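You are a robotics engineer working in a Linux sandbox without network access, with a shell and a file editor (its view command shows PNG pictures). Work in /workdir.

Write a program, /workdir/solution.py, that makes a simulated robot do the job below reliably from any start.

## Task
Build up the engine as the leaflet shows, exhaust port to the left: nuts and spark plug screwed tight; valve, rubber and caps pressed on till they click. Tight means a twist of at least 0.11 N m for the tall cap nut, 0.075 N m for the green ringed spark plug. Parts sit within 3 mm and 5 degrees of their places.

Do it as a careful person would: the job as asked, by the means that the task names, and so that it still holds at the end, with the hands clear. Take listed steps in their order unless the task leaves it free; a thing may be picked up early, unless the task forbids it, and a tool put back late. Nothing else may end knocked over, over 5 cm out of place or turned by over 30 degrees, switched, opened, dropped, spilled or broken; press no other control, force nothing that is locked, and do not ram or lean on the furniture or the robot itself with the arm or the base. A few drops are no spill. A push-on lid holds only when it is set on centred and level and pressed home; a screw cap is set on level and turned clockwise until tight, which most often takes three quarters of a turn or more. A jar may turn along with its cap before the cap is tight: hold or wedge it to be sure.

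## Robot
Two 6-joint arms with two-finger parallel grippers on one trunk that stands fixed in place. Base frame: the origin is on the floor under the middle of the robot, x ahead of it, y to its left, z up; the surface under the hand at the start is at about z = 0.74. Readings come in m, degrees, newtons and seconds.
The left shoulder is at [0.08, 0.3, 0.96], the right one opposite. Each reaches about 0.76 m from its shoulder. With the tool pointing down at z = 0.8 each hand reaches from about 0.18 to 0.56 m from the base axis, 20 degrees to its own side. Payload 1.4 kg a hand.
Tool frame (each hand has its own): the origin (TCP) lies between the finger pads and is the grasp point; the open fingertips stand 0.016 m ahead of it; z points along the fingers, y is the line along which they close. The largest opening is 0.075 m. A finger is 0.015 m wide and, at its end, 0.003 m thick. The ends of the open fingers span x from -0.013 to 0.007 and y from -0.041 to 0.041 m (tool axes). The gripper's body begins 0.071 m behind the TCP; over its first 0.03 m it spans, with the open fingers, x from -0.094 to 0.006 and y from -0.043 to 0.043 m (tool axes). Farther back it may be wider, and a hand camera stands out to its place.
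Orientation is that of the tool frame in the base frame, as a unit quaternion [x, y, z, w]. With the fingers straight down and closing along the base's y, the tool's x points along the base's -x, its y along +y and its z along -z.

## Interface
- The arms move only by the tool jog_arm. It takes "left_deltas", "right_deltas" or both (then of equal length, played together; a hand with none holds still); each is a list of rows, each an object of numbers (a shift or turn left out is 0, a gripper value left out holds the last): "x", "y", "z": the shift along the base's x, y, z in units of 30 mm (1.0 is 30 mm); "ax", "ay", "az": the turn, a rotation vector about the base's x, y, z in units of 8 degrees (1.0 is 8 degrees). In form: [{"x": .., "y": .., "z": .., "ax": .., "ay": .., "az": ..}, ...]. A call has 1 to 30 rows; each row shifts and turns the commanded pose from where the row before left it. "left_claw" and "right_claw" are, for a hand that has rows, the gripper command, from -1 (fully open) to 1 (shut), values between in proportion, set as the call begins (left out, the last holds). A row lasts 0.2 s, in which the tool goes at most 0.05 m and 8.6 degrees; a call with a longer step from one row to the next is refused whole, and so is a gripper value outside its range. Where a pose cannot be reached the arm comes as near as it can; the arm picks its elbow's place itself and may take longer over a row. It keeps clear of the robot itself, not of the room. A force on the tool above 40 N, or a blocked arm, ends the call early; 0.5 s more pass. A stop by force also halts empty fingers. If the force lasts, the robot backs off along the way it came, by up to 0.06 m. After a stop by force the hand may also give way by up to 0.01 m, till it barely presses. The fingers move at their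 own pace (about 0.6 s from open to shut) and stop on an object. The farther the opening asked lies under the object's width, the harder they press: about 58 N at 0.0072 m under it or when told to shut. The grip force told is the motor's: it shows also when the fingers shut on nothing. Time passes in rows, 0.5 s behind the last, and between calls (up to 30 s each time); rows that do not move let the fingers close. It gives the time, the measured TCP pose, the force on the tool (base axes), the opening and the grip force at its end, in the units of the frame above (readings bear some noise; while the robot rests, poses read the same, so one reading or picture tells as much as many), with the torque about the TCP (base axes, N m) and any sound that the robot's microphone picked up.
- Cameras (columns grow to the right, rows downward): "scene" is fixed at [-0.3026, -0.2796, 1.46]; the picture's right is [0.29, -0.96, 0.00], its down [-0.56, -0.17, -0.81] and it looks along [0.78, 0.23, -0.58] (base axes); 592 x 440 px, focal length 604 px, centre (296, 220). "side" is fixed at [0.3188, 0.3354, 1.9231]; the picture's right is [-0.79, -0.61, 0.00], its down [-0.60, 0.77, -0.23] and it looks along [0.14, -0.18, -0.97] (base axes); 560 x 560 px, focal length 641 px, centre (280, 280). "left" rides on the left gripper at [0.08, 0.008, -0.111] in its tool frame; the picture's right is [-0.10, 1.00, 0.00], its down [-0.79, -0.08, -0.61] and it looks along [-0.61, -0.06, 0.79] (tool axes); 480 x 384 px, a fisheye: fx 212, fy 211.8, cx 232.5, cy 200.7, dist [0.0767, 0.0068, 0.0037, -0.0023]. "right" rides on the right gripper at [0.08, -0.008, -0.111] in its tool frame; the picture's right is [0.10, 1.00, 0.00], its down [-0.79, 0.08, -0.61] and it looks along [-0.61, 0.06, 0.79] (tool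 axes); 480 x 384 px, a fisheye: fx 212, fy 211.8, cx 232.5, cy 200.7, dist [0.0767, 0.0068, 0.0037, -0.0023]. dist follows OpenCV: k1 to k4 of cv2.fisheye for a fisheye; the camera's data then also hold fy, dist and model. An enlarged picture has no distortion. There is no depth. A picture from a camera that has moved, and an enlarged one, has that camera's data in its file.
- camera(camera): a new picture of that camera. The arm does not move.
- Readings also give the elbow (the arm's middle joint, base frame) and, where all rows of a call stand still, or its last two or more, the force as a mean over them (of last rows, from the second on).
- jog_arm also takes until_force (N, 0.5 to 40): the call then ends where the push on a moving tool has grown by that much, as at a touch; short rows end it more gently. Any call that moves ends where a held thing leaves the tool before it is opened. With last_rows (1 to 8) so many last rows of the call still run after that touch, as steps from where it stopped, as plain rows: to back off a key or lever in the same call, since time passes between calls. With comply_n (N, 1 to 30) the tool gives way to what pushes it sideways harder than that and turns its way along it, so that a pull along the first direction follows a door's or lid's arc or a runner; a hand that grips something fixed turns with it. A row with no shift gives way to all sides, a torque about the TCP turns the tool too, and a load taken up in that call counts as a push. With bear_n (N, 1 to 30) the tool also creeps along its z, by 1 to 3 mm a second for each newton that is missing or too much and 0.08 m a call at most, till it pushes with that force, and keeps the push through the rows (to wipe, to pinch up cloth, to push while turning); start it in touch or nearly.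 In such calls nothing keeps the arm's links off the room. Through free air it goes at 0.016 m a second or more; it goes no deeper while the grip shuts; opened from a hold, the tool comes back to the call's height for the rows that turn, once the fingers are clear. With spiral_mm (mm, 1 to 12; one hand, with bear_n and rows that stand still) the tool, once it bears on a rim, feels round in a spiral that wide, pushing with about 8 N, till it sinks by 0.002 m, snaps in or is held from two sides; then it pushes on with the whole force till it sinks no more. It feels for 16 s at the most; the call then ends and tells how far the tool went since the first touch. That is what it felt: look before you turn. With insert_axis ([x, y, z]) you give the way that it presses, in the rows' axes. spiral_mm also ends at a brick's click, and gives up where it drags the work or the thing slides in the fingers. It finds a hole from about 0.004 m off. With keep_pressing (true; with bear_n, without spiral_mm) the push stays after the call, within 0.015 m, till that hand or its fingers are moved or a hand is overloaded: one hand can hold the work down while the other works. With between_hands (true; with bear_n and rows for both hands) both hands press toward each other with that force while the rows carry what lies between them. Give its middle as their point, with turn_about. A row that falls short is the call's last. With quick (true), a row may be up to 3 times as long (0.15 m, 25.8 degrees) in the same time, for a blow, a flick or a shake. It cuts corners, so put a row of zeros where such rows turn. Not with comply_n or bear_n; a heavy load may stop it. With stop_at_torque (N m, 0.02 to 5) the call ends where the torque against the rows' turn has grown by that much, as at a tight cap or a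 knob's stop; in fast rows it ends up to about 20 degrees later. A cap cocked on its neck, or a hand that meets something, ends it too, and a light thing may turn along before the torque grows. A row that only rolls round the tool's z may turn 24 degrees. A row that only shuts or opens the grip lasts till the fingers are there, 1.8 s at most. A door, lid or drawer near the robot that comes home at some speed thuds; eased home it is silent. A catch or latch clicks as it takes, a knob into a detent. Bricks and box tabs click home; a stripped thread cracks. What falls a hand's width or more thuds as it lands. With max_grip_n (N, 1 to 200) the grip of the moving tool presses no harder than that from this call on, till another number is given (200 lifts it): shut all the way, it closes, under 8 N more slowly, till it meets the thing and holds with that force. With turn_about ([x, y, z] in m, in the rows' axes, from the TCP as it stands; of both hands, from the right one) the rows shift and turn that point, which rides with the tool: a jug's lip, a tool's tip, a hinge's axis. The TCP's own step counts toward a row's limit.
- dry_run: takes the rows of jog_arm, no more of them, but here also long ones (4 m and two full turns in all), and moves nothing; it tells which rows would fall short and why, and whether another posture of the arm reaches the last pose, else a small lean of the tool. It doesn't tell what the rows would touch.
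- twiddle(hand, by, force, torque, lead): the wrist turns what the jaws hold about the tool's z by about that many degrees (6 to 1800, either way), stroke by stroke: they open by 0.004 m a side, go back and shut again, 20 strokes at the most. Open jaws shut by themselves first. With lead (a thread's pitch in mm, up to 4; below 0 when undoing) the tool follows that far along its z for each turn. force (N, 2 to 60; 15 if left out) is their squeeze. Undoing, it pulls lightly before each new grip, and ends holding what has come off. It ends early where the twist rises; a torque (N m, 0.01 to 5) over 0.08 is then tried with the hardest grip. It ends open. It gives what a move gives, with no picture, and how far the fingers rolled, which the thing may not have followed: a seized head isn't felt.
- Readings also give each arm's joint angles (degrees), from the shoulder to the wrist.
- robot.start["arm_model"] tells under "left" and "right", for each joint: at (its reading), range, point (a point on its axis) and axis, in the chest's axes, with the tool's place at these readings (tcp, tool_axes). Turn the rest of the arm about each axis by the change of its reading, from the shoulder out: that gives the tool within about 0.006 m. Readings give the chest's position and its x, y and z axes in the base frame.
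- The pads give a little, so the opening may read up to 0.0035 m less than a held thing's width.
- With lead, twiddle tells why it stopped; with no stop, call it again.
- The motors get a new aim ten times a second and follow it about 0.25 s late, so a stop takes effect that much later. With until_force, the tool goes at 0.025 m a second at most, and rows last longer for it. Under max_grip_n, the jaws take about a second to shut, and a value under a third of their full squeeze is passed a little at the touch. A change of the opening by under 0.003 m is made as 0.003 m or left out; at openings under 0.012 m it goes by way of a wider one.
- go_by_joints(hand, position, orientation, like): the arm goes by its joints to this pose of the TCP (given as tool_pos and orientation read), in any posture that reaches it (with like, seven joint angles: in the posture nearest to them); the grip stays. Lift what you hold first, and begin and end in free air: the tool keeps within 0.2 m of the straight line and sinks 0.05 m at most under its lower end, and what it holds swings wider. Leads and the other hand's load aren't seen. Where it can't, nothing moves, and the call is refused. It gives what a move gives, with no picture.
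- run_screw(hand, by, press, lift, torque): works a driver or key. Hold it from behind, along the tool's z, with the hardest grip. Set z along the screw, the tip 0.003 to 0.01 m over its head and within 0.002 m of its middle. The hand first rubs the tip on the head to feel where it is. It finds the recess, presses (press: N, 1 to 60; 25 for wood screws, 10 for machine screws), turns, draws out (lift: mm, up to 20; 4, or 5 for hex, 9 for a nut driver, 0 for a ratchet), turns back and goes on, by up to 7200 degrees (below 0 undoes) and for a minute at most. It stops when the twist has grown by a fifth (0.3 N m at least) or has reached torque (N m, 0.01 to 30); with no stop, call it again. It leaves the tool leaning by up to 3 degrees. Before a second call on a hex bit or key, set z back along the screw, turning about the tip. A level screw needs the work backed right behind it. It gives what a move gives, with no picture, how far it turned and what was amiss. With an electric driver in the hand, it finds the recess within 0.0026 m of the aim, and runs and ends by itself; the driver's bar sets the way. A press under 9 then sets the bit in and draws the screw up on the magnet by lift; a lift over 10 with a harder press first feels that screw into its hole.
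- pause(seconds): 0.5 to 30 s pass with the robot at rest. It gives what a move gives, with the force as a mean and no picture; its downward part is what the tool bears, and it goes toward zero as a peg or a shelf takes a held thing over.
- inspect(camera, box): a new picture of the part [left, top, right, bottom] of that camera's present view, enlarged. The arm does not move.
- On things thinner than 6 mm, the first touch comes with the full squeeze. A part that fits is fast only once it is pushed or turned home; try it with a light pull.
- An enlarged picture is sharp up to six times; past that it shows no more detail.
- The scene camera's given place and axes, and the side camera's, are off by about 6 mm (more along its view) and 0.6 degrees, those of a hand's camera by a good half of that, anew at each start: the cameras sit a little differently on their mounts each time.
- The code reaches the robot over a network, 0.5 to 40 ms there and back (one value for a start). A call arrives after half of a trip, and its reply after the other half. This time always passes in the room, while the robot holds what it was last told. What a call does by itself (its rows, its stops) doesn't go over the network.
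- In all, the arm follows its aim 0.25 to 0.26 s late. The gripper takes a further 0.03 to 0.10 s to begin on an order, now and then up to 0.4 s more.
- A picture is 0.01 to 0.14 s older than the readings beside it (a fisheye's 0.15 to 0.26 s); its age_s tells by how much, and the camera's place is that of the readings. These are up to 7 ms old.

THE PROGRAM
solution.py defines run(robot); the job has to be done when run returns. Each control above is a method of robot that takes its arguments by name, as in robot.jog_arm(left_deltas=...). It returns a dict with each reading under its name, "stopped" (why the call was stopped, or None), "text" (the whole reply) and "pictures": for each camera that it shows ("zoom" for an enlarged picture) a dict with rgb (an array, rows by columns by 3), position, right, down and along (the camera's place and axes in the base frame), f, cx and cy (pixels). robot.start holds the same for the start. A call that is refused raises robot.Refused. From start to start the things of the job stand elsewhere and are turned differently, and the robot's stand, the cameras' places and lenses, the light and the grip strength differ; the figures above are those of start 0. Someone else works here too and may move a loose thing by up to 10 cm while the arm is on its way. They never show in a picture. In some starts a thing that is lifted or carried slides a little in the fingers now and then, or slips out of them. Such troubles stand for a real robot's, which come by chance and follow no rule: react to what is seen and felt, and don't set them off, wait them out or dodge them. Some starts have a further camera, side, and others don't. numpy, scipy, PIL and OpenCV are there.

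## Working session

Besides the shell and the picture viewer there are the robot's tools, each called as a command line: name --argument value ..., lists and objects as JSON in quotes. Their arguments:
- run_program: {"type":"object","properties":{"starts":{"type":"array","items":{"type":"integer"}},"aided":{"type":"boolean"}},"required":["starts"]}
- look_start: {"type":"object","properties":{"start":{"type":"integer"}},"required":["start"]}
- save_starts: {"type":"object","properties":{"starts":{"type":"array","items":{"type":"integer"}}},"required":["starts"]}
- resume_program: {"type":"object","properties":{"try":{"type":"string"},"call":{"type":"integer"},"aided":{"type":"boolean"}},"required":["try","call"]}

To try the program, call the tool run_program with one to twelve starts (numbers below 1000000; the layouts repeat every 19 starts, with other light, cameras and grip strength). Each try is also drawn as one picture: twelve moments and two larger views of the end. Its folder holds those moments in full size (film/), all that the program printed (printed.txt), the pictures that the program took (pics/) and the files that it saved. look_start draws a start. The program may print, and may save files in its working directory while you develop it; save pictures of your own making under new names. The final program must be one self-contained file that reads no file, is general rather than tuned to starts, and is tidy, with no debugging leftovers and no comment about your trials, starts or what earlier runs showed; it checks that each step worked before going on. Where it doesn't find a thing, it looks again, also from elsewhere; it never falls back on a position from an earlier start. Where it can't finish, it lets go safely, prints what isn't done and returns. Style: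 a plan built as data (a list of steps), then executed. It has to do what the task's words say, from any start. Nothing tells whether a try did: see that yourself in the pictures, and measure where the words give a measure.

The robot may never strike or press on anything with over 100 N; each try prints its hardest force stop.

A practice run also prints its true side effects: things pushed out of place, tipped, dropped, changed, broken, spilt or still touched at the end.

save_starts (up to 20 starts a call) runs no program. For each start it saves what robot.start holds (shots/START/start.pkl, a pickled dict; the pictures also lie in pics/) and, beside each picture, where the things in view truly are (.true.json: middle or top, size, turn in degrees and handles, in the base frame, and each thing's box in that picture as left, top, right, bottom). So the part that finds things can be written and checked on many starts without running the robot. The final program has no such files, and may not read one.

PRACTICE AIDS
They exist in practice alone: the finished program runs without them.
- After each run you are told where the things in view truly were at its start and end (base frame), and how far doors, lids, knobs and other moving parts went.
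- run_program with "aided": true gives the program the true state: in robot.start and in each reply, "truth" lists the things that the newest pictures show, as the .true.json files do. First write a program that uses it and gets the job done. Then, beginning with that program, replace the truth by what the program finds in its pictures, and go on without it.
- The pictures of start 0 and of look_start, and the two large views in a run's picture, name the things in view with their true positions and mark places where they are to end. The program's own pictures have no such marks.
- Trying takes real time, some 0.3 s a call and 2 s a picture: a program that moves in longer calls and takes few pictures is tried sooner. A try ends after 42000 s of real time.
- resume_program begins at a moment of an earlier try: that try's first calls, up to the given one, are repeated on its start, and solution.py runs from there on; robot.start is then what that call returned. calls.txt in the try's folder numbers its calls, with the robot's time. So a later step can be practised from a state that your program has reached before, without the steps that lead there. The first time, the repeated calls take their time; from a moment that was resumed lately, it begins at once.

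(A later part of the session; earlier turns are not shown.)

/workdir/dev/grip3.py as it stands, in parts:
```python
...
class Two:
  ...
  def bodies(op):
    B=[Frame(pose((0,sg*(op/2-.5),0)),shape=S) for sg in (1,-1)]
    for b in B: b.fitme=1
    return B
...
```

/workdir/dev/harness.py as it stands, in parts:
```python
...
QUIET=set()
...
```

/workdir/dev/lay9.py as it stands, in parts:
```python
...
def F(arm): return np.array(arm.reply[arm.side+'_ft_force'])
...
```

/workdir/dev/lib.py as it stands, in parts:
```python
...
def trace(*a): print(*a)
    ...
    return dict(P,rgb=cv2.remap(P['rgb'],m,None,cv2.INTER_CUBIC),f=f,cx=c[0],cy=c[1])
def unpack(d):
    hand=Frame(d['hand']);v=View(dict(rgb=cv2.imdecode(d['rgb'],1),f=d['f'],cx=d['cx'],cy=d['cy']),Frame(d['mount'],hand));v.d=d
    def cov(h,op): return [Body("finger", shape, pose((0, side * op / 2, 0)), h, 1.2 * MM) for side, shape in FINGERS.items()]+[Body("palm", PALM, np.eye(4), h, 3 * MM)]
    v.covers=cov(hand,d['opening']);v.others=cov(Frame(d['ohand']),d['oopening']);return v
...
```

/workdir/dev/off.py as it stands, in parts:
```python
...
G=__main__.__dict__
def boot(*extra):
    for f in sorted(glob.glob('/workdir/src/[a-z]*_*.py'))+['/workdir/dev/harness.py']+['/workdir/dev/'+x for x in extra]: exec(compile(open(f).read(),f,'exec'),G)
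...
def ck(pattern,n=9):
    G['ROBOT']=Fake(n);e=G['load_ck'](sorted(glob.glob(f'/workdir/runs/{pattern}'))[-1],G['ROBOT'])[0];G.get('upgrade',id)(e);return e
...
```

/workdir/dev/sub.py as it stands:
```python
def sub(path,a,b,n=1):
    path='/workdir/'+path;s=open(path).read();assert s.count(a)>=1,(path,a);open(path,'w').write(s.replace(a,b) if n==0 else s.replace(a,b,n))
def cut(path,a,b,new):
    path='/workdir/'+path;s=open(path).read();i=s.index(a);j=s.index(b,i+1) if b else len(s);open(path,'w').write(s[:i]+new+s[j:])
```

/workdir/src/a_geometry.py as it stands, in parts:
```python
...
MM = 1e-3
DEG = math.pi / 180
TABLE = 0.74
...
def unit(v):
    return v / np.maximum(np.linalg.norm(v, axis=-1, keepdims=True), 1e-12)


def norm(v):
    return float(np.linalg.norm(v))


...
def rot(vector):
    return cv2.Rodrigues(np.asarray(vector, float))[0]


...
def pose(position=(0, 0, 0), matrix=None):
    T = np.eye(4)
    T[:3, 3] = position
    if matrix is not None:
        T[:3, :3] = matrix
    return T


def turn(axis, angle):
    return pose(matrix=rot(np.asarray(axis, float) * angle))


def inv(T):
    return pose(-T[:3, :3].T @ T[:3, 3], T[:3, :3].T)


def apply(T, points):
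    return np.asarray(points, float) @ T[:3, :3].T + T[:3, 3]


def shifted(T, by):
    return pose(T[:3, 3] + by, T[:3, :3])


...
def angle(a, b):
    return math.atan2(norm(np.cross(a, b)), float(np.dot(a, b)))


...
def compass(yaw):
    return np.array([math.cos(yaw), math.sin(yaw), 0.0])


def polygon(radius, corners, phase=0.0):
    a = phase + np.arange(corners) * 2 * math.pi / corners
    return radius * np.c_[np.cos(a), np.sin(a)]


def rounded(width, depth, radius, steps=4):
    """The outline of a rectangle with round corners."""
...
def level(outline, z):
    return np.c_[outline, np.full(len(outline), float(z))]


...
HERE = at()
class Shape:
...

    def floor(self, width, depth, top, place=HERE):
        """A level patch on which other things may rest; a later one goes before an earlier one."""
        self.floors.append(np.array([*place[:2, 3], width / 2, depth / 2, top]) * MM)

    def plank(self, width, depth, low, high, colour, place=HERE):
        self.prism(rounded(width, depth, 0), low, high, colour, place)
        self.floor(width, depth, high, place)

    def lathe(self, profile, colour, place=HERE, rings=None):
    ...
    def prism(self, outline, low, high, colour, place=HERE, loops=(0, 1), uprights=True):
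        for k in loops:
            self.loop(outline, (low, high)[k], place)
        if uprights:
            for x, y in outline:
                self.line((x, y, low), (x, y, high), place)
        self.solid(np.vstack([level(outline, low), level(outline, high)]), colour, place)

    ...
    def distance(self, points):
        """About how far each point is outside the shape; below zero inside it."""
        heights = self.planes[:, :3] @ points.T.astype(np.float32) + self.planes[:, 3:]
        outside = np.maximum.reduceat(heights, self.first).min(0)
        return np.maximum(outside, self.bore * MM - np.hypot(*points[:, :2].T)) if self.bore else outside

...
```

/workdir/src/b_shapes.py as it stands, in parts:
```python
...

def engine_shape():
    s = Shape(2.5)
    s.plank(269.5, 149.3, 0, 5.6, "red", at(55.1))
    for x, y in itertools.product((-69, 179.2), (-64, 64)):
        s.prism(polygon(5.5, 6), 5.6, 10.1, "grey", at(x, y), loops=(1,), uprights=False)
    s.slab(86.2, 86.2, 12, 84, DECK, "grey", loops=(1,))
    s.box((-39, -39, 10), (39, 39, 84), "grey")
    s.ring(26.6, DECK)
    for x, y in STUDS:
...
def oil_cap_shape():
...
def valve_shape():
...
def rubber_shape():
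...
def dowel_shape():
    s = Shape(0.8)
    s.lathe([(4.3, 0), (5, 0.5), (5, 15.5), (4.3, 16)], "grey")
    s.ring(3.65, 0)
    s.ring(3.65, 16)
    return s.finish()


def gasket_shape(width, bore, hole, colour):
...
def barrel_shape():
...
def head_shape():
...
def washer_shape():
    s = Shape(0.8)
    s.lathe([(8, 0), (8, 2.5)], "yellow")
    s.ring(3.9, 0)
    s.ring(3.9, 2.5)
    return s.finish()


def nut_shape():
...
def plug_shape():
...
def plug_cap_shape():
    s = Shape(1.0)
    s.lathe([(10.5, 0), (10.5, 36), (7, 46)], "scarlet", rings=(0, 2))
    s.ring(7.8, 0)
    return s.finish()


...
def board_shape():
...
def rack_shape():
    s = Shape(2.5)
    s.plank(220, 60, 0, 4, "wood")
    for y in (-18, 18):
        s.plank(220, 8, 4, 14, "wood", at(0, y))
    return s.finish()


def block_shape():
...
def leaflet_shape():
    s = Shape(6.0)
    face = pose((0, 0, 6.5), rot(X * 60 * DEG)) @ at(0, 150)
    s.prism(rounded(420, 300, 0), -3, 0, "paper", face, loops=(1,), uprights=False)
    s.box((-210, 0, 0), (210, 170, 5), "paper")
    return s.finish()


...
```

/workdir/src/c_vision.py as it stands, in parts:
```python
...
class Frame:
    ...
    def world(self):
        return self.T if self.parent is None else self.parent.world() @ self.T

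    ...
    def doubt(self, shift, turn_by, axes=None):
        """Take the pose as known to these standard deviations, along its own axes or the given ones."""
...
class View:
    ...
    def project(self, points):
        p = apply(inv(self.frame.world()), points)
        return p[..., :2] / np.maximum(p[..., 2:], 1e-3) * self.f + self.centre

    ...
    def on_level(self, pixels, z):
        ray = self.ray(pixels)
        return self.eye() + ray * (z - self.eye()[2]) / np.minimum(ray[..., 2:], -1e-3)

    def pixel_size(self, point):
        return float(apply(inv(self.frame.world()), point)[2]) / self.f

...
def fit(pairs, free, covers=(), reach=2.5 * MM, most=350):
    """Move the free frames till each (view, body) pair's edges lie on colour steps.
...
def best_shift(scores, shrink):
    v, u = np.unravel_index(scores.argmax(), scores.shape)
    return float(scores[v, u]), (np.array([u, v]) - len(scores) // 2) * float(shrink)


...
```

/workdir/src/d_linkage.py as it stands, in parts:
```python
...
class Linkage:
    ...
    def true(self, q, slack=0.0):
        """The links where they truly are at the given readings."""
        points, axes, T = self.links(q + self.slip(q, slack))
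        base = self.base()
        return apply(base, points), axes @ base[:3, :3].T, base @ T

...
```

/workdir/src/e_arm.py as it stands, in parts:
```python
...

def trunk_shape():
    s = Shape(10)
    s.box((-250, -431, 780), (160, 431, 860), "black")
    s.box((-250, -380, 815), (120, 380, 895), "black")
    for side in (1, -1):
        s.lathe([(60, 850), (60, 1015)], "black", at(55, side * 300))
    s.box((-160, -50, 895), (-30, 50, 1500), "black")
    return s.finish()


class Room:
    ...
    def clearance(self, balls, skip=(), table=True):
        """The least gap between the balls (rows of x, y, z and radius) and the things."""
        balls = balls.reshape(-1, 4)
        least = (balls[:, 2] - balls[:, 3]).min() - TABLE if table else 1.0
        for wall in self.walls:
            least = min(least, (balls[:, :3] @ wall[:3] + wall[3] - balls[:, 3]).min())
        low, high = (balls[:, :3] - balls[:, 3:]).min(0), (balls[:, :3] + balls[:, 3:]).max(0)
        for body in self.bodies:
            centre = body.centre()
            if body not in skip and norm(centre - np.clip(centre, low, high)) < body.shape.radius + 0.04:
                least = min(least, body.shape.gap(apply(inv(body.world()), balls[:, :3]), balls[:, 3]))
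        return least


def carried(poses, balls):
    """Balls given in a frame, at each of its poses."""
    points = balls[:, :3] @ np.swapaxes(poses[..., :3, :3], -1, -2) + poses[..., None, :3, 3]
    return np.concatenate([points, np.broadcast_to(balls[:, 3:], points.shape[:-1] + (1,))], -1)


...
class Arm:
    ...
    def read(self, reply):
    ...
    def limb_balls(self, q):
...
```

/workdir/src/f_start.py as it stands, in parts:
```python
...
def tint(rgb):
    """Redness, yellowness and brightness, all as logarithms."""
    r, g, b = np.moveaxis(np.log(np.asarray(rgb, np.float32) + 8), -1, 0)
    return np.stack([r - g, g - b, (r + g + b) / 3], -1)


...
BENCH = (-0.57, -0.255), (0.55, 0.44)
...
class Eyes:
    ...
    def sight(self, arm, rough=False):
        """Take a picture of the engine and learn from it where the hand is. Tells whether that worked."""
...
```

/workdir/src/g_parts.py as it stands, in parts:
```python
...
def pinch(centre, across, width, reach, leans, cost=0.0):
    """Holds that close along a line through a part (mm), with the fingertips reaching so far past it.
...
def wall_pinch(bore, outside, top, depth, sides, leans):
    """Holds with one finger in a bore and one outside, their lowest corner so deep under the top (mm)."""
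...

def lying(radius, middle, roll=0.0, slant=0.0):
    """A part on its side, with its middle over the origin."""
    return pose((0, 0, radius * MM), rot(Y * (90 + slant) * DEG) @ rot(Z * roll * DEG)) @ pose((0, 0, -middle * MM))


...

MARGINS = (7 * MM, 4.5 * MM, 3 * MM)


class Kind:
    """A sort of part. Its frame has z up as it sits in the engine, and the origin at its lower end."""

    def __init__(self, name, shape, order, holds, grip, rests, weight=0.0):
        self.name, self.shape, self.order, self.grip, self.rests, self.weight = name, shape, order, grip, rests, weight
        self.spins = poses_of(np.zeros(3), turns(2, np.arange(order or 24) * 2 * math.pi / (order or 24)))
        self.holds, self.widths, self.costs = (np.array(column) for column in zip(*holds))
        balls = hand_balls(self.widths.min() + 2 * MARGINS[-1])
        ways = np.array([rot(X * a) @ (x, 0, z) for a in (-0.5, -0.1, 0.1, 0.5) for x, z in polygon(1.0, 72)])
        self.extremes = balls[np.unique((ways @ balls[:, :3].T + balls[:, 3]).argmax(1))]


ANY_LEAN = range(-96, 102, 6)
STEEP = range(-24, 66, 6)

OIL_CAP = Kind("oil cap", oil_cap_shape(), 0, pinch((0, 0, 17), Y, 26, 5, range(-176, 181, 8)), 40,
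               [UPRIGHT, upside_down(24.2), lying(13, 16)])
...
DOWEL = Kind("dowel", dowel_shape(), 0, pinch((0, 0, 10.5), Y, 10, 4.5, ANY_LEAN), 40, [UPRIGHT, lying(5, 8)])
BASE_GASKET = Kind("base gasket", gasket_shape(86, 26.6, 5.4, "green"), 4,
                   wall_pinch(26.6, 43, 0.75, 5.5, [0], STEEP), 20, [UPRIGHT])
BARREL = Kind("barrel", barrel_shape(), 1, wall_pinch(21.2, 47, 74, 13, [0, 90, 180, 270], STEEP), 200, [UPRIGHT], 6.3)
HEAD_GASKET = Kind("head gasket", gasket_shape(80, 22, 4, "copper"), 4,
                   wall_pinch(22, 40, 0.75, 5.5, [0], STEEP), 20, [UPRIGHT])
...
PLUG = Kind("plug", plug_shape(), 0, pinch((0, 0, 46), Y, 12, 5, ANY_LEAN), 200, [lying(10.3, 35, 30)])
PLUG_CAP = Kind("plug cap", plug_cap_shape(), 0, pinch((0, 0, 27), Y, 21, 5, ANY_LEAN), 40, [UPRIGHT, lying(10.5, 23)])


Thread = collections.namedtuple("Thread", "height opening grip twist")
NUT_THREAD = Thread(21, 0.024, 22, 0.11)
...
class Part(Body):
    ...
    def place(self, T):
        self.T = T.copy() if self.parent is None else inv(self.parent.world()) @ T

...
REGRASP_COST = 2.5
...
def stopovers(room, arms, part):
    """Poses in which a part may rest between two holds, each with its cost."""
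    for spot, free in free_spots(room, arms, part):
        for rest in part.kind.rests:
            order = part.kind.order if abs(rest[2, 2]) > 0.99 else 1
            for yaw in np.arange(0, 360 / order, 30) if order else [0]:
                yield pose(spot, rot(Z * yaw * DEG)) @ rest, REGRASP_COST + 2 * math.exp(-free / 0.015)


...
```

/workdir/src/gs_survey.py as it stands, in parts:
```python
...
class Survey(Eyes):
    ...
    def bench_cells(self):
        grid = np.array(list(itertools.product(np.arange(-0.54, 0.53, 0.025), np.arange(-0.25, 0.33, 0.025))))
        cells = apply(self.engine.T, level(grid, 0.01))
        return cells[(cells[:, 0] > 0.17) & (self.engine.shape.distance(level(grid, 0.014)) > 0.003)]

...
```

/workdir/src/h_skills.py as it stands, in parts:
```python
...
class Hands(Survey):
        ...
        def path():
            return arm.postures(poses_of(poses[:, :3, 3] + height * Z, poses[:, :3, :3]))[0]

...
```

View /tmp/a.png

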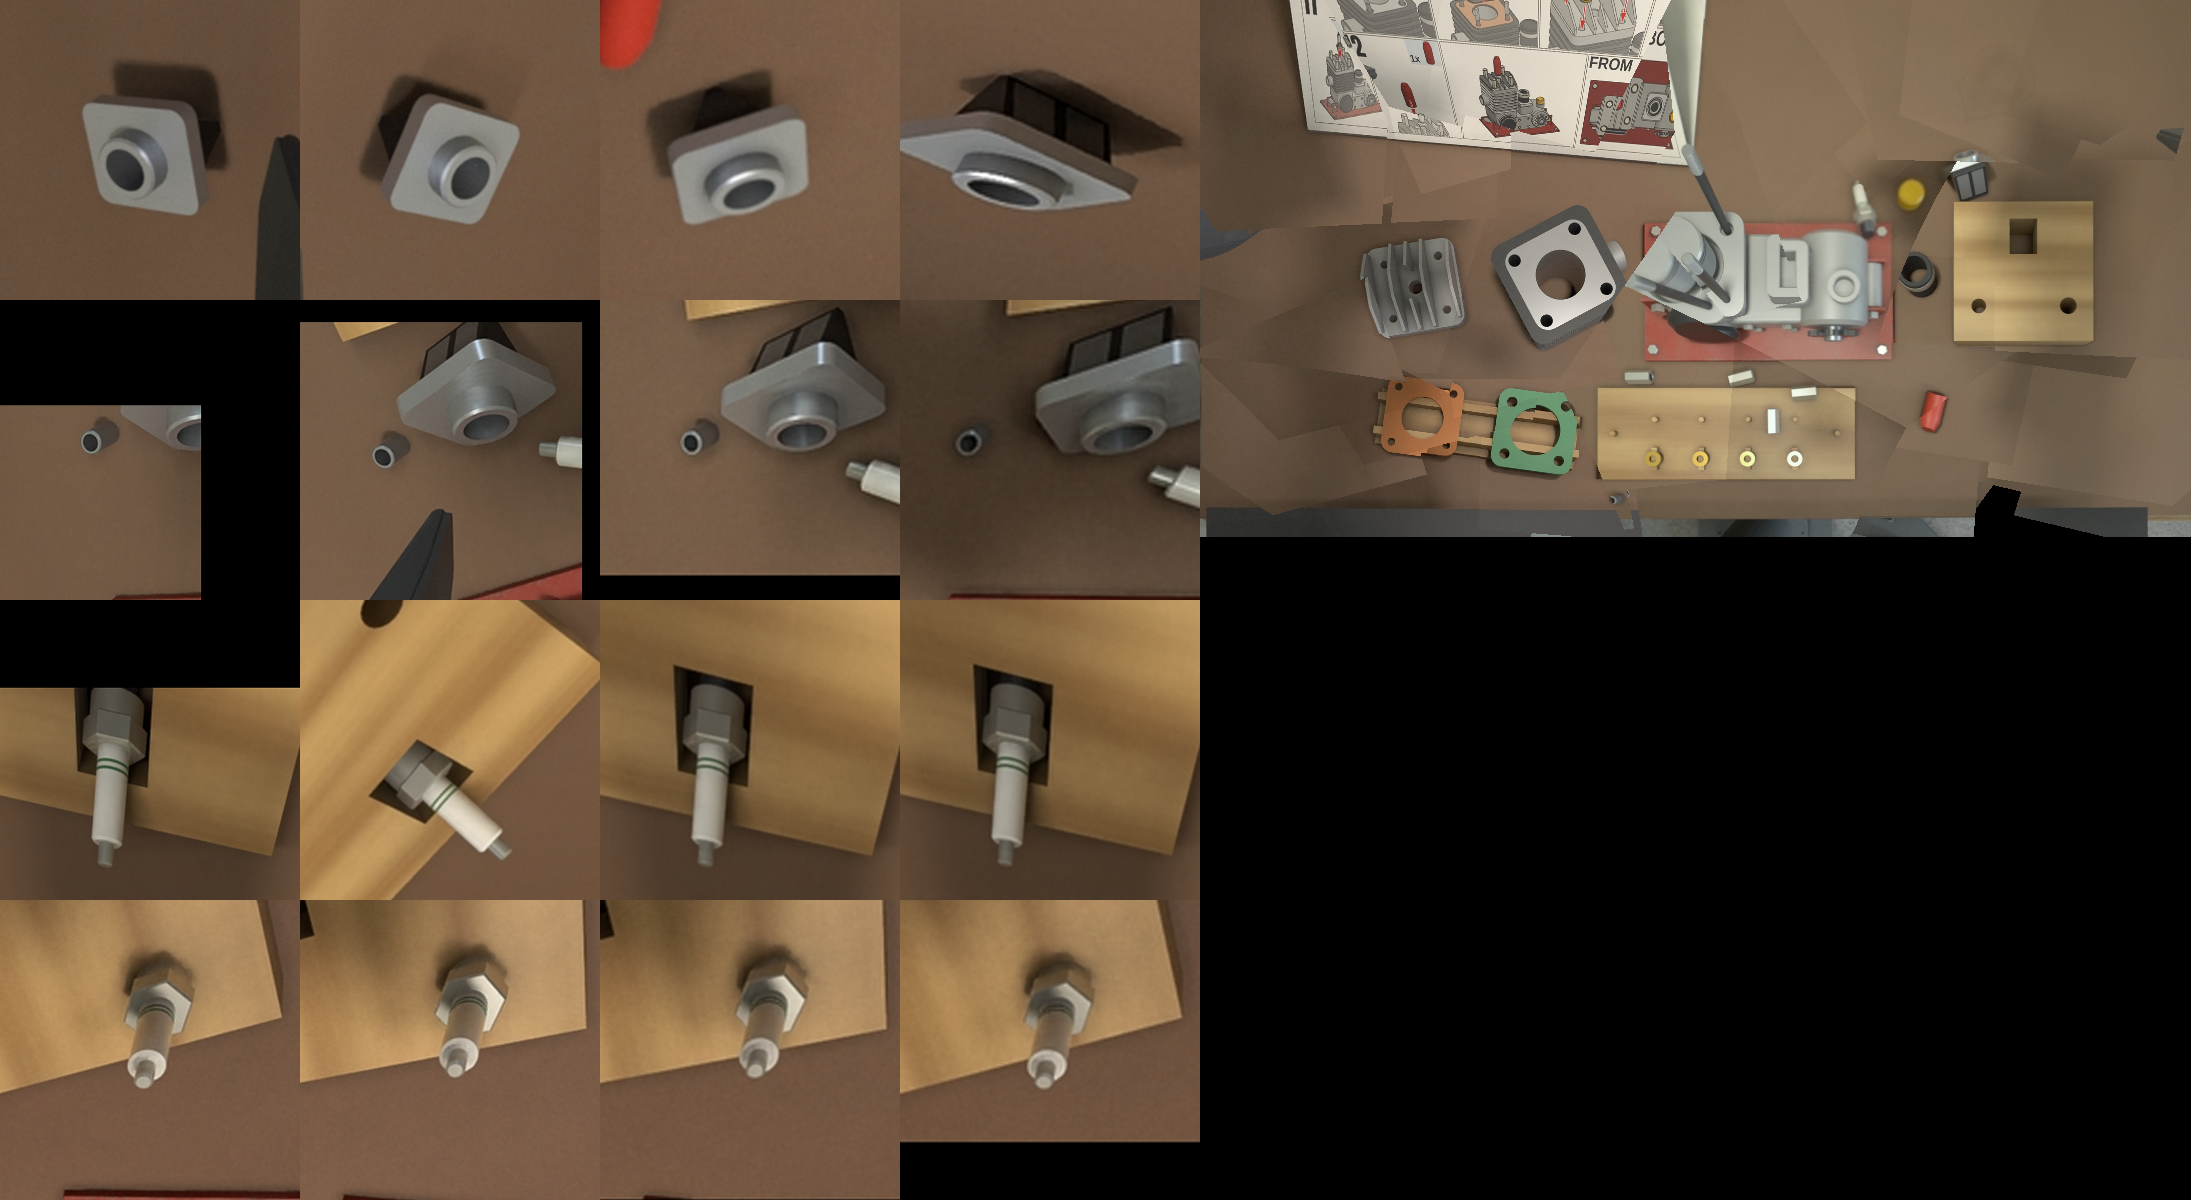

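```bash
cd /workdir/dev; python3 - <<'E'
from sub import *
P='src/g_parts.py'
cut(P,'def lying(','MARGINS =','''def tipped(shape, tilt, spin=0.0):
    """The pose of a shape that is spun, then tipped over by so many degrees, and set down on the origin."""
    R = rot(Y * tilt * DEG) @ rot(Z * spin * DEG)
    return pose([*-(R @ shape.middle)[:2], -(shape.corners @ R[2]).min()], R)


''')
cut(P,'class Kind:','        self.spins =','''class Sort:
    """A sort of thing: its shape, how many turns about z leave it the same (0 if round), and its colours.

    It may lie in each of its rests (tilt and spin), or lean on something at one of its slants."""

    def __init__(self, name, shape, order, hues, count=1, rests=((0, 0),), slants=()):
        self.name, self.shape, self.order, self.hues, self.count = name, shape, order, hues, count
        self.rests = [tipped(shape, *rest) for rest in rests]
        self.slants = [tipped(shape, tilt, 30) for tilt in slants]

    def turned(self, rest, step):
        order = self.order if abs(rest[2, 2]) > 0.99 else 1
        return [turn(Z, yaw) @ rest for yaw in (np.arange(0, 2 * math.pi / order - 0.01, step) if order else [0.0])]


class Kind(Sort):
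    """A sort of part. Its frame has z up as it sits in the engine, and the origin at its lower end."""

    def __init__(self, name, shape, order, hues, holds, grip, weight=0.0, **more):
        super().__init__(name, shape, order, hues, **more)
        self.grip, self.weight = grip, weight
''')
cut(P,'OIL_CAP = Kind','Thread =','''GREY, YELLOW, WOOD = ["grey"], ["yellow", "wood"], ["wood"]
SLANTS = (66, 78, 102, 114, 126)

BLOCK = Sort("block", block_shape(), 1, WOOD)
BOARD = Sort("board", board_shape(), 1, WOOD)
RACK = Sort("rack", rack_shape(), 2, WOOD)
LEAFLET = Sort("leaflet", leaflet_shape(), 1, GREY)

OIL_CAP = Kind("oil cap", oil_cap_shape(), 0, YELLOW, pinch((0, 0, 17), Y, 26, 5, range(-176, 181, 8)), 40,
               rests=[(0, 0), (180, 0), (90, 0)], slants=(60,))
VALVE = Kind("valve", valve_shape(), 2, GREY,
             pinch((0, 0, 30.5), Y, 48, 4, ANY_LEAN) + pinch((0, 0, 30.5), X, 44, 4, ANY_LEAN, 0.3)
             + [hold for a in range(0, 180, 15) for hold in pinch((0, 0, 41), compass(a * DEG), 26, 3, STEEP, 0.5)],
             40, rests=[(0, 0), (52.4, 0), (72.9, 90), (180, 0)])
RUBBER = Kind("rubber", rubber_shape(), 0, GREY, pinch((0, 0, 21), Y, 36.7, 7, ANY_LEAN), 30,
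              rests=[(0, 0), (180, 0), (90, 0)])
DOWEL = Kind("dowel", dowel_shape(), 0, GREY, pinch((0, 0, 10.5), Y, 10, 4.5, ANY_LEAN), 40,
             count=2, rests=[(0, 0), (90, 0)])
BASE_GASKET = Kind("base gasket", gasket_shape(86, 26.6, 5.4, "green"), 4, ["green"],
                   wall_pinch(26.6, 43, 0.75, 5.5, [0], STEEP), 20)
BARREL = Kind("barrel", barrel_shape(), 1, GREY, wall_pinch(21.2, 47, 74, 13, [0, 90, 180, 270], STEEP), 200, 6.3)
HEAD_GASKET = Kind("head gasket", gasket_shape(80, 22, 4, "copper"), 4, ["copper"],
                   wall_pinch(22, 40, 0.75, 5.5, [0], STEEP), 20)
HEAD = Kind("head", head_shape(), 2, GREY, pinch((0, 0, 27), X, 33.2, 9, STEEP), 200, 3.0)
WASHER = Kind("washer", washer_shape(), 0, YELLOW, pinch((0, 0, 1.25), Y, 16, 3.5, STEEP), 40, count=4)
NUT = Kind("nut", nut_shape(), 0, GREY, pinch((0, 0, 19), Y, 15, 3.5, ANY_LEAN), 40,
           count=4, rests=[(0, 0), (90, 30)], slants=SLANTS)
PLUG = Kind("plug", plug_shape(), 0, GREY, pinch((0, 0, 46), Y, 12, 5, ANY_LEAN), 200,
            rests=[(90, 30), (98, 30)], slants=(0, 20, 40, *SLANTS))
PLUG_CAP = Kind("plug cap", plug_cap_shape(), 0, ["scarlet", "red"], pinch((0, 0, 27), Y, 21, 5, ANY_LEAN), 40,
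                rests=[(0, 0), (90, 0)], slants=SLANTS)

''')
sub(P,'''            order = part.kind.order if abs(rest[2, 2]) > 0.99 else 1
            for yaw in np.arange(0, 360 / order, 30) if order else [0]:
                yield pose(spot, rot(Z * yaw * DEG)) @ rest, REGRASP_COST + 2 * math.exp(-free / 0.015)''','''            for T in part.kind.turned(rest, 30 * DEG):
                yield shifted(T, spot), REGRASP_COST + 2 * math.exp(-free / 0.015)''')
sub('src/e_arm.py','''def carried(''','''    def floor(self, points):
        """The height of what there is to rest on under each point."""
        heights = np.full(points.shape[:-1], TABLE)
        for body in self.bodies:
            if body.shape.floors:
                local = apply(inv(body.world()), points)
                for x, y, wide, deep, top in body.shape.floors:
                    heights[(np.abs(local[..., 0] - x) < wide) & (np.abs(local[..., 1] - y) < deep)] = TABLE + top
        return heights

    def dropped(self, shape, T):
        """A pose, lowered or raised till the shape rests on something."""
        points = apply(T, shape.skin[:, :3])
        return shifted(T, Z * (self.floor(points) - points[:, 2]).max())


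def carried(''')
s=open('/workdir/src/e_arm.py').read().replace('        return least\n\n\n    def floor','        return least\n\n    def floor');open('/workdir/src/e_arm.py','w').write(s)
sub('src/a_geometry.py','''        """A level patch on which other things may rest; a later one goes before an earlier one."""
        self.floors.append(np.array([*place[:2, 3], width / 2, depth / 2, top]) * MM)

    def plank(self, width, depth, low, high, colour, place=HERE):
        self.prism(rounded(width, depth, 0), low, high, colour, place)
        self.floor(width, depth, high, place)
''','''        """A block on which other things may rest."""
        self.prism(rounded(width, depth, 0), low, high, colour, place)
        self.floors.append(np.array([*place[:2, 3], width / 2, depth / 2, high]) * MM)
''')
sub('src/a_geometry.py','def floor(self, width, depth, top, place=HERE):','def plank(self, width, depth, low, high, colour, place=HERE):')
E
cat > ../src/gr_finder.py <<'E'


# ---------------------------------------------------------------- telling things by their colour and outline

# Redness, yellowness and brightness, each less that of the bench.
HUES = [("bench", 0, 0, -0.15), ("grey", -0.2, -0.15, 0), ("grey", -0.05, 0, -1.5), ("wood", 0.03, 0.21, 0.1),
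        ("wood", -0.02, 0.09, 0.65), ("yellow", 0.03, 0.5, 0), ("copper", 0.29, 0.33, 0), ("green", -0.6, 0.1, 0),
        ("red", 0.35, -0.08, -0.1), ("scarlet", 0.85, 0.1, -0.1)]
HUE_SCALE = np.array([9, 9, 1.3], np.float32)


def fill(canvas, pixels):
    outline = cv2.convexHull(np.round(np.clip(pixels, -2e4, 2e4) * 8).astype(np.int32))
    cv2.fillConvexPoly(canvas, outline, 1, shift=3)


class Chart:
    """A view at half size, sorted by colour, with masks for what is accounted for."""

    def __init__(self, view, bench, room):
        self.view = view
        colour = tint(cv2.resize(view.soft, None, fx=0.5, fy=0.5, interpolation=cv2.INTER_AREA)) - np.float32(bench)
        apart = np.array([np.sum(((colour - np.float32(hue[1:])) * HUE_SCALE) ** 2, -1) for hue in HUES])
        shares = np.exp(apart.min(0) - apart)
        self.shares = collections.defaultdict(float)
        for hue, share in zip(HUES, shares / shares.sum(0)):
            self.shares[hue[0]] += share
        self.masks = collections.defaultdict(self.blank)
        self.paint(self.masks["bench"], apply(room.engine.T, level(list(itertools.product(*zip(*BENCH))), 0)))
        for *centre, radius in view.limbs:
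            self.paint(self.masks["blind"], centre + radius * 1.3 * np.vstack([np.eye(3), -np.eye(3)]))
        for body in view.covers + [room.trunk] + room.bodies:
            self.add(body)

    def blank(self):
        return np.zeros(self.shares["bench"].shape, np.uint8)

    def pixels(self, points):
        return (self.view.project(points) - 0.5) / 2

    def paint(self, canvas, points):
        """Fill the outline of the convex solid with these corners, as far as it is ahead of the camera."""
        camera = self.view.frame.world()
        depth = (points - camera[:3, 3]) @ camera[:3, 2] - 0.01
        near, far = points[depth <= 0], points[depth > 0]
        share = depth[depth > 0, None] / (depth[depth > 0, None] - depth[depth <= 0])
        if len(far):
            cuts = far[:, None] + share[..., None] * (near - far[:, None])
            fill(canvas, self.pixels(np.vstack([far, cuts.reshape(-1, 3)])))

    def add(self, body):
        T = body.world()
        for corners, colour in zip(body.shape.hulls, body.shape.colours):
            self.paint(self.masks[colour if colour in ("wood", "red") else "blind"], apply(T, corners))

    def evidence(self, hues):
        """Up to 0.5 where a thing of these colours shows, down to -0.5 where it does not."""
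        wide, narrow = ({name: change(self.masks[name], np.ones((5, 5), np.uint8)) for name in ("wood", "red", "blind")}
                        for change in (cv2.dilate, cv2.erode))
        share = sum(self.shares[hue] * (1 - wide.get(hue, 0)) for hue in hues)
        if hues is GREY:
            share = share + 0.5 * self.shares["bench"] * (narrow["wood"] | narrow["red"])
        return np.where(wide["blind"] | (1 - self.masks["bench"]), -0.04, share - 0.5).astype(np.float32)

    def shows(self, points):
        """The share of the points that are in plain sight."""
        inside = self.view.inside(self.view.project(points))
        columns, rows = np.round(self.pixels(points[inside])).astype(int).T
        return np.sum(self.masks["blind"][rows, columns] == 0) / len(points)


class Finder:
    """Finds things in a set of views, and adds them to the room."""

    def __init__(self, room, views):
        self.room, self.charts, self.hands = room, [], list(dict.fromkeys(view.frame.parent for view in views))
        for view in views:
            self.charts.append(Chart(view, view.arm.bench, room))

    def add(self, body):
        self.room.bodies.append(body)
        for chart in self.charts:
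            chart.add(body)

    def best_charts(self, point, radius, most=3):
        """The charts, one for each place of the camera, that show a ball best."""
        ring, worths = point + level(np.vstack([polygon(0.75 * radius, 8), [0, 0]]), 0), {}
        for chart in self.charts:
            share, view = chart.shows(ring), chart.view
            worth = share ** 3 / max(view.pixel_size(point), radius / 100) * unit(view.eye() - point)[2]
            if share > 0.3 and worth > worths.get(view.frame.parent, (0,))[0]:
                worths[view.frame.parent] = worth, chart
        ranked = sorted(worths.values(), key=lambda item: -item[0])
        return [chart for worth, chart in ranked[:most] if worth > 0.2 * ranked[0][0]]

    def spots(self, sort, most):
        """Where there are patches of a sort's colour that could be a thing of that sort."""
        size, found = np.sort(sort.shape.high - sort.shape.low), []
        for chart in self.charts:
            patches = cv2.morphologyEx((chart.found > 0.1).astype(np.uint8), cv2.MORPH_OPEN, np.ones((2, 2), np.uint8))
            _, _, stats, middles = cv2.connectedComponentsWithStats(patches)
            for area, pixel in zip(stats[1:, 4], middles[1:] * 2 + 0.5):
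                point = chart.view.on_level(pixel, TABLE + size[0] / 2)
                point = chart.view.on_level(pixel, self.room.floor(point[None])[0] + size[0] * 0.7)
                share = area * (2 * chart.view.pixel_size(point)) ** 2 / (size[1] * size[2])
                if 0.08 < share < 4 and area > 8:
                    found.append((min(share, 0.5, 1 / share) / chart.view.pixel_size(point) ** 0.3, point))
        spots, points, worth = [], np.array([point for _, point in found]), np.array([worth for worth, _ in found])
        while len(spots) < most and worth.any():
            near = np.linalg.norm(points[:, None] - points, axis=2) < 0.004 + 0.4 * sort.shape.radius
            group = near[np.argmax(near @ worth * (worth > 0))] * worth
            spots.append(group @ points / group.sum())
            worth[group > 0] = 0
        return spots

    def weigh(self, charts, shape, poses, slack):
        """Shift each pose to where the shape's upper faces best cover its colour. Gives the areas and poses."""
        centre = np.mean([apply(T, shape.middle) for T in poses], 0)
        cell = max(shape.radius / 16, 0.7 * MM)
        half, reach, patches, results = 26, math.ceil(slack / cell), [], []
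        steps = np.arange(-half - reach, half + reach + 1) * cell
        grid = centre + np.stack(np.broadcast_arrays(steps, steps[:, None], 0.0), -1)
        for chart in charts:
            patch = cv2.remap(chart.found, chart.pixels(grid).astype(np.float32), None, cv2.INTER_LINEAR, borderValue=-0.04)
            patches.append(patch * np.float32(unit(chart.view.eye() - centre)[2] * cell ** 2 / len(charts)))
        ends = np.cumsum([len(hull) for hull in shape.hulls])[:-1]
        for T in poses:
            corners, total = apply(T, shape.corners), 0
            upper = np.split(shape.distance(shape.corners + T[2, :3] * MM) > 0.3 * MM, ends)
            for chart, patch in zip(charts, patches):
                eye = chart.view.eye()
                flat = eye + (corners - eye) * (centre[2] - eye[2]) / np.minimum(corners[:, 2:] - eye[2], -0.02)
                whole, tops = np.zeros((2, 2 * half + 1, 2 * half + 1), np.uint8)
                for pixels, top in zip(np.split((flat - centre)[:, :2] / cell + half, ends), upper):
                    fill(whole, pixels)
                    if top.any():
                        fill(tops, pixels[top])
                total = total + cv2.matchTemplate(patch, np.float32(0.25 * whole + 0.75 * tops), cv2.TM_CCORR)
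            area, shift = best_shift(total, cell)
            results.append((area, shifted(T, [*shift, 0])))
        return sorted(results, key=lambda result: -result[0])

    def candidates(self, charts, sort, spot):
        """The likeliest poses near a spot, each with the area that it accounts for and whether it lies flat."""
        shape, step = sort.shape, (5 if sort.shape.radius > 0.05 else 10) * DEG

        def placed(rests, point, sink=0.0):
            poses = [shifted(T, point * [1, 1, 0]) for rest in rests for T in sort.turned(rest, step)]
            return [shifted(self.room.dropped(shape, T), -sink * Z) for T in poses]

        def best(poses, slack):
            first = self.weigh(charts, shape, poses, slack)
            other = [item for item in first if angle(first[0][1][:3, 0] + 2 * first[0][1][:3, 2],
                                                     item[1][:3, 0] + 2 * item[1][:3, 2]) > 50 * DEG]
            return first[:1] + other[:1]

        found = []
        for rest in sort.rests:
            middle = apply(best(placed([rest], spot), 0.008 + 0.6 * shape.radius)[0][1], shape.middle)
            found += [(area, T, True) for area, T in best(placed([rest], middle), 0.2 * shape.radius)]
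        middle = apply(max(found, key=lambda item: item[0])[1], shape.middle)
        floors = self.room.floor(middle + level(polygon(shape.radius, 12), 0))
        if sort.slants and floors.max() > TABLE:
            found += [(area, T, False) for area, T in best(placed(sort.slants, middle), 0.3 * shape.radius)]
        if floors.max() > TABLE + 0.02:
            steep = [T for T in sort.rests + sort.slants if T[2, 2] > 0.7]
            for sink in (0.012, 0.027):
                found += [(area, T, False) for area, T in best(placed(steep, spot, sink), 0.6 * shape.radius)]
        return found

    def refine(self, charts, body, flat):
        """Fit a body's edges. Gives the share of them that were found, and their number."""
        views = [chart.view for chart in charts]
        hands, pairs = [view.frame.parent for view in views], [(view, body) for view in views]
        before, covers = [hand.T for hand in hands], self.room.bodies
        slack, tilt = 0.003 + 0.04 * body.shape.radius, (1 if flat else 8) * DEG
        body.doubt((slack, slack, 0.0015 if flat else 0.003), (tilt, tilt, 6 * DEG), np.eye(3))
        free = [body] + [hand.doubt(0.6 * MM, 1e-4) for hand in hands]
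        fit(pairs, free, covers, slack, 200)
        results = np.array(fit(pairs, free, covers, MM, 200))
        for hand, T in zip(hands, before):
            hand.T = T
        return results[:, 0] @ results[:, 1] / max(results[:, 1].sum(), 1), results[:, 1].mean()

    def judge(self, sort, spot):
        """The best thing of a sort near a spot, with its merit, or None."""
        charts, best = self.best_charts(spot, sort.shape.radius), None
        found = self.candidates(charts, sort, spot) if charts else []
        most = max([area for area, _, _ in found], default=0)
        for area, T, flat in found:
            if area > 0.25 * most > 0:
                body = Part(sort, T)
                match, count = self.refine(charts, body, flat)
                merit = (match - 0.4) * min(count / 60, 1) + 0.25 * area / most + 0.03 * flat
                trace('  cand', sort.name, apply(inv(self.room.engine.T), body.centre()) * 1000, angle(body.T[:3, 2], Z) / DEG, flat, area * 1e6, match, count, merit)
                if match > 0.55 and (best is None or merit > best[0]):
                    best = merit, area, match, body
        return best

    def find(self, wanted):
        """Look for things of sorts that share their colours; the list names a sort once for each thing."""
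        wanted, found = list(wanted), []
        for chart in self.charts:
            chart.found = chart.evidence(wanted[0].hues)
        results = [self.judge(sort, spot) for sort in dict.fromkeys(wanted)
                   for spot in self.spots(sort, 2 + 2 * len(wanted))]
        for merit, area, match, body in sorted(filter(None, results), key=lambda result: -(result[2] - 0.5) * result[1] ** 0.5):
            inside = apply(body.T, (body.shape.skin[:, :3] + body.shape.middle) / 2)
            clash = any(np.mean(other.shape.distance(apply(inv(other.T), inside)) < 0) > 0.05 for other in found)
            take = body.kind in wanted and not clash
            trace(' found', body.name, apply(inv(self.room.engine.T), body.centre()) * 1000, angle(body.T[:3, 2], Z) / DEG, area * 1e6, match, take, clash)
            if take:
                wanted.remove(body.kind)
                found.append(body)
                self.add(body)
        return found
E
cat > sv.py <<'E'
from off import *
boot('lay9.py');G.pop('upgrade')
import __main__,json
src=open('/workdir/dev/lib.py').read();exec(src[src.index('def unpack'):],G)
np=G['np'];cv2=G['cv2']
def load(n):
    d=f'{"046" if n<10 else "047"}_start{n}';f=max(glob.glob(f'/workdir/runs/{d}/ck_*'),key=lambda f:float(f.split('ck_')[1].split('_')[0]))
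    e=ck(d+'/'+os.path.basename(f),n);views=[G['unpack'](x) for x in pickle.load(open(f'/workdir/runs/{d}/views.pkl','rb'))];first={}
    e.engine.shape=G['engine_shape']();e.room.bodies=[e.engine];e.room.trunk.shape=G['trunk_shape']()
    for v in views:
        v.wide=v.d['wide'];v.arm=e.arms[v.d['side']=='right'];f=first.setdefault(v.d['stop'],v);v.frame.parent=f.frame.parent;v.covers=f.covers
        v.limbs=np.vstack([v.arm.limb_balls(v.d['q'])[:11],v.arm.other.outline(v.d['oq'])])
    cells=e.bench_cells()
    for a in e.arms:
        s=[]
        for v in views:
            if v.wide and v.arm is a:
                px=v.project(cells);px=px[v.inside(px)].round().astype(int);s.append(G['tint'](v.soft[px[:,1],px[:,0]]))
        a.bench=np.median(np.vstack(s),0)
    return e,views
NAMES={'base gasket':'base gasket','copper head gasket':'head gasket','finned barrel':'barrel','cylinder head':'head','hollow dowel':'dowel','thick washer':'washer','tall cap nut':'nut'}
def truth(n):
    seen={}
    for k in (n%19,n%19+19):
        for f in glob.glob(f'/workdir/shots/{k}/pics/*.true.json'):
            for t in json.load(open(f))['things']:
                nm=NAMES.get(t['name']) or ('plug' if t['name'].endswith('plug') else 'plug cap' if t['name'].endswith('plug cap') else t['name'].split()[-1])
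                seen[(nm,tuple(round(x,2) for x in t['centre']))]=dict(t,name=nm)
    return list(seen.values())
E
cat > t28.py <<'E'
from sv import *
import sys,time
n=int(sys.argv[1]);e,V=load(n);QUIET.add('cand')
t0=time.time();F=Finder(e.room,V);print(time.time()-t0)
for g in ([BLOCK,BOARD],[BASE_GASKET],[HEAD_GASKET],[LEAFLET],[RACK],[BARREL,HEAD],[OIL_CAP]+[WASHER]*4,[PLUG_CAP],[VALVE,RUBBER,PLUG],[NUT]*4+[DOWEL]*2):
    t0=time.time();F.find(g);print(time.time()-t0)
E
python3 t28.py 9 2>&1 | cut -c1-150
```

```text
1.334742546081543
 found board [   9.76 -154.89    7.55] 0.12 7715.07 0.94 True False
 found board [   9.86 -154.9     7.56] 0.17 7290.73 0.93 False True
 found board [   9.63 -155.      7.37] 0.23 6155.49 0.94 False True
 found block [332.35  10.66  13.32] 0.18 7171.80 0.83 True False
 found block [332.27   9.8   15.04] 0.58 5874.12 0.85 False True
 found block [332.52  10.58  13.18] 0.40 5491.23 0.81 False True
3.3743531703948975
 found base gasket [-212.46 -166.72    7.65] 0.27 1077.00 0.99 True False
 found base gasket [-212.44 -166.71    7.64] 0.27 1038.35 0.99 False True
0.2220287322998047
 found head gasket [-330.94 -133.8     7.15] 0.09 934.60 0.83 True False
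 found head gasket [-330.83 -134.05    7.81] 0.05 825.25 0.83 False True
0.24001407623291016
 found leaflet [-279.74  344.18  134.05] 0.80 1555.23 0.64 True False
0.9362547397613525
0.2360825538635254
 found barrel [-193.06   20.64   37.39] 0.32 5281.81 0.92 True False
 found head [-389.67   20.64   16.56] 0.14 3510.31 0.89 True False
4.142829418182373
 found oil cap [221.58 -79.52  11.34] 0.30 265.89 0.84 True False
 found washer [ -15.09 -181.96   16.81] 0.43 57.04 0.98 True False
 found washer [ -65.26 -182.03   16.41] 0.26 53.34 0.97 True False
 found washer [-166.12 -159.71    2.62] 0.15 9.06 0.80 True False
 found washer [-174.9  -193.66    1.76] 0.19 8.11 0.74 True False
 found washer [  34.91 -181.94   16.74] 0.23 1.53 0.98 False False
 found washer [  34.91 -181.95   16.75] 0.23 1.35 0.98 False False
3.3789737224578857
 found plug cap [234.39 -15.76   9.57] 89.70 428.00 0.97 True False
 found plug cap [-20.02 226.12  11.43] 89.06 127.26 0.61 False False
1.1462123394012451
 found valve [163.55 181.24  21.7 ] 0.13 780.93 0.93 True False
 found rubber [ 330.37 -136.79   14.21] 0.02 466.06 0.94 True False
 found rubber [ 330.42 -136.78   14.16] 0.03 460.75 0.94 False True
 found plug [162.85  98.43   8.39] 90.45 185.75 0.90 True False
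 found rubber [-47.75 260.56  15.49] 178.90 560.12 0.60 False False
 found valve [-43.66 257.12  23.37] 178.37 730.06 0.57 False False
 found plug [-38.4  262.71  10.99] 90.38 308.50 0.56 False False
12.695688724517822
 found nut [ 14.04 -85.27   7.3 ] 89.31 127.21 0.93 True False
 found nut [ 185.43 -196.72    5.86] 89.99 128.44 0.89 True False
 found nut [-32.94 -98.    12.42] 114.44 78.88 0.86 True False
 found dowel [281.11 -81.57   6.83] 1.64 27.30 0.96 True False
 found nut [  35.64 -139.37   21.36] 1.99 44.23 0.82 True False
 found nut [-53.26 216.99   7.18] 90.05 185.49 0.61 False False
 found nut [  35.32 -140.04   21.07] 1.24 30.86 0.76 False True
 found dowel [ 17.7  -86.72   4.19] 88.00 75.69 0.61 False True
 found dowel [168.82 -21.75  10.89] 89.85 8.65 0.81 True False
 found dowel [-141.87  171.12    7.83] 0.62 3.90 0.97 False False
 found nut [167.33 -26.45  16.57] 0.30 8.73 0.73 False True
 found dowel [-31.26 -92.54   6.15] 89.71 50.56 0.59 False True
 found dowel [-31.34 -92.41   5.98] 89.89 50.94 0.59 False True
 found dowel [  34.98 -138.67   20.05] 0.40 23.80 0.62 False True
 found dowel [ 191.76 -195.64    7.87] 0.70 42.74 0.58 False True
 found dowel [  33.07 -138.15   17.56] 1.37 26.89 0.58 False True
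8.274965047836304
```

```bash
cd /workdir/dev; cat > t29.py <<'E'
from sv import *
import sys,time
rows=[]
for n in map(int,sys.argv[1:]):
    e,V=load(n);F=Finder(e.room,V);p=e.place(-180,260,80);row=[]
    ch=F.best_charts(p,.25)
    for c in (ch*3)[:3]:
        ev=c.evidence(GREY);row+=[cv2.resize(c.view.rgb[...,::-1],(300,300)),cv2.resize(np.repeat(((ev+.5)*255).astype(np.uint8)[...,None],3,2),(300,300))]
        u=c.view.project(e.place(-180,260,50)).astype(int).clip(8,470);print(n,np.median((tint(c.view.soft[u[1]-8:u[1]+8,u[0]-8:u[0]+8])-c.view.arm.bench).reshape(-1,3),0))
    rows.append(np.hstack(row))
cv2.imwrite('/tmp/a.png',np.vstack(rows))
E
python3 t29.py 9 0 2 11
```

```text
9 [-0.21 -0.16 -0.01]
9 [-0.21 -0.15  0.14]
9 [-0.21 -0.16  0.09]
0 [-0.19 -0.14  0.77]
0 [-0.19 -0.14  0.64]
0 [-0.2  -0.16  0.99]
2 [-0.2  -0.15  0.42]
2 [-0.2  -0.15  0.46]
2 [-0.18 -0.12  0.46]
11 [-0.07 -0.04  0.4 ]
11 [-0.11 -0.06  0.53]
11 [-0.21 -0.17  1.02]
```

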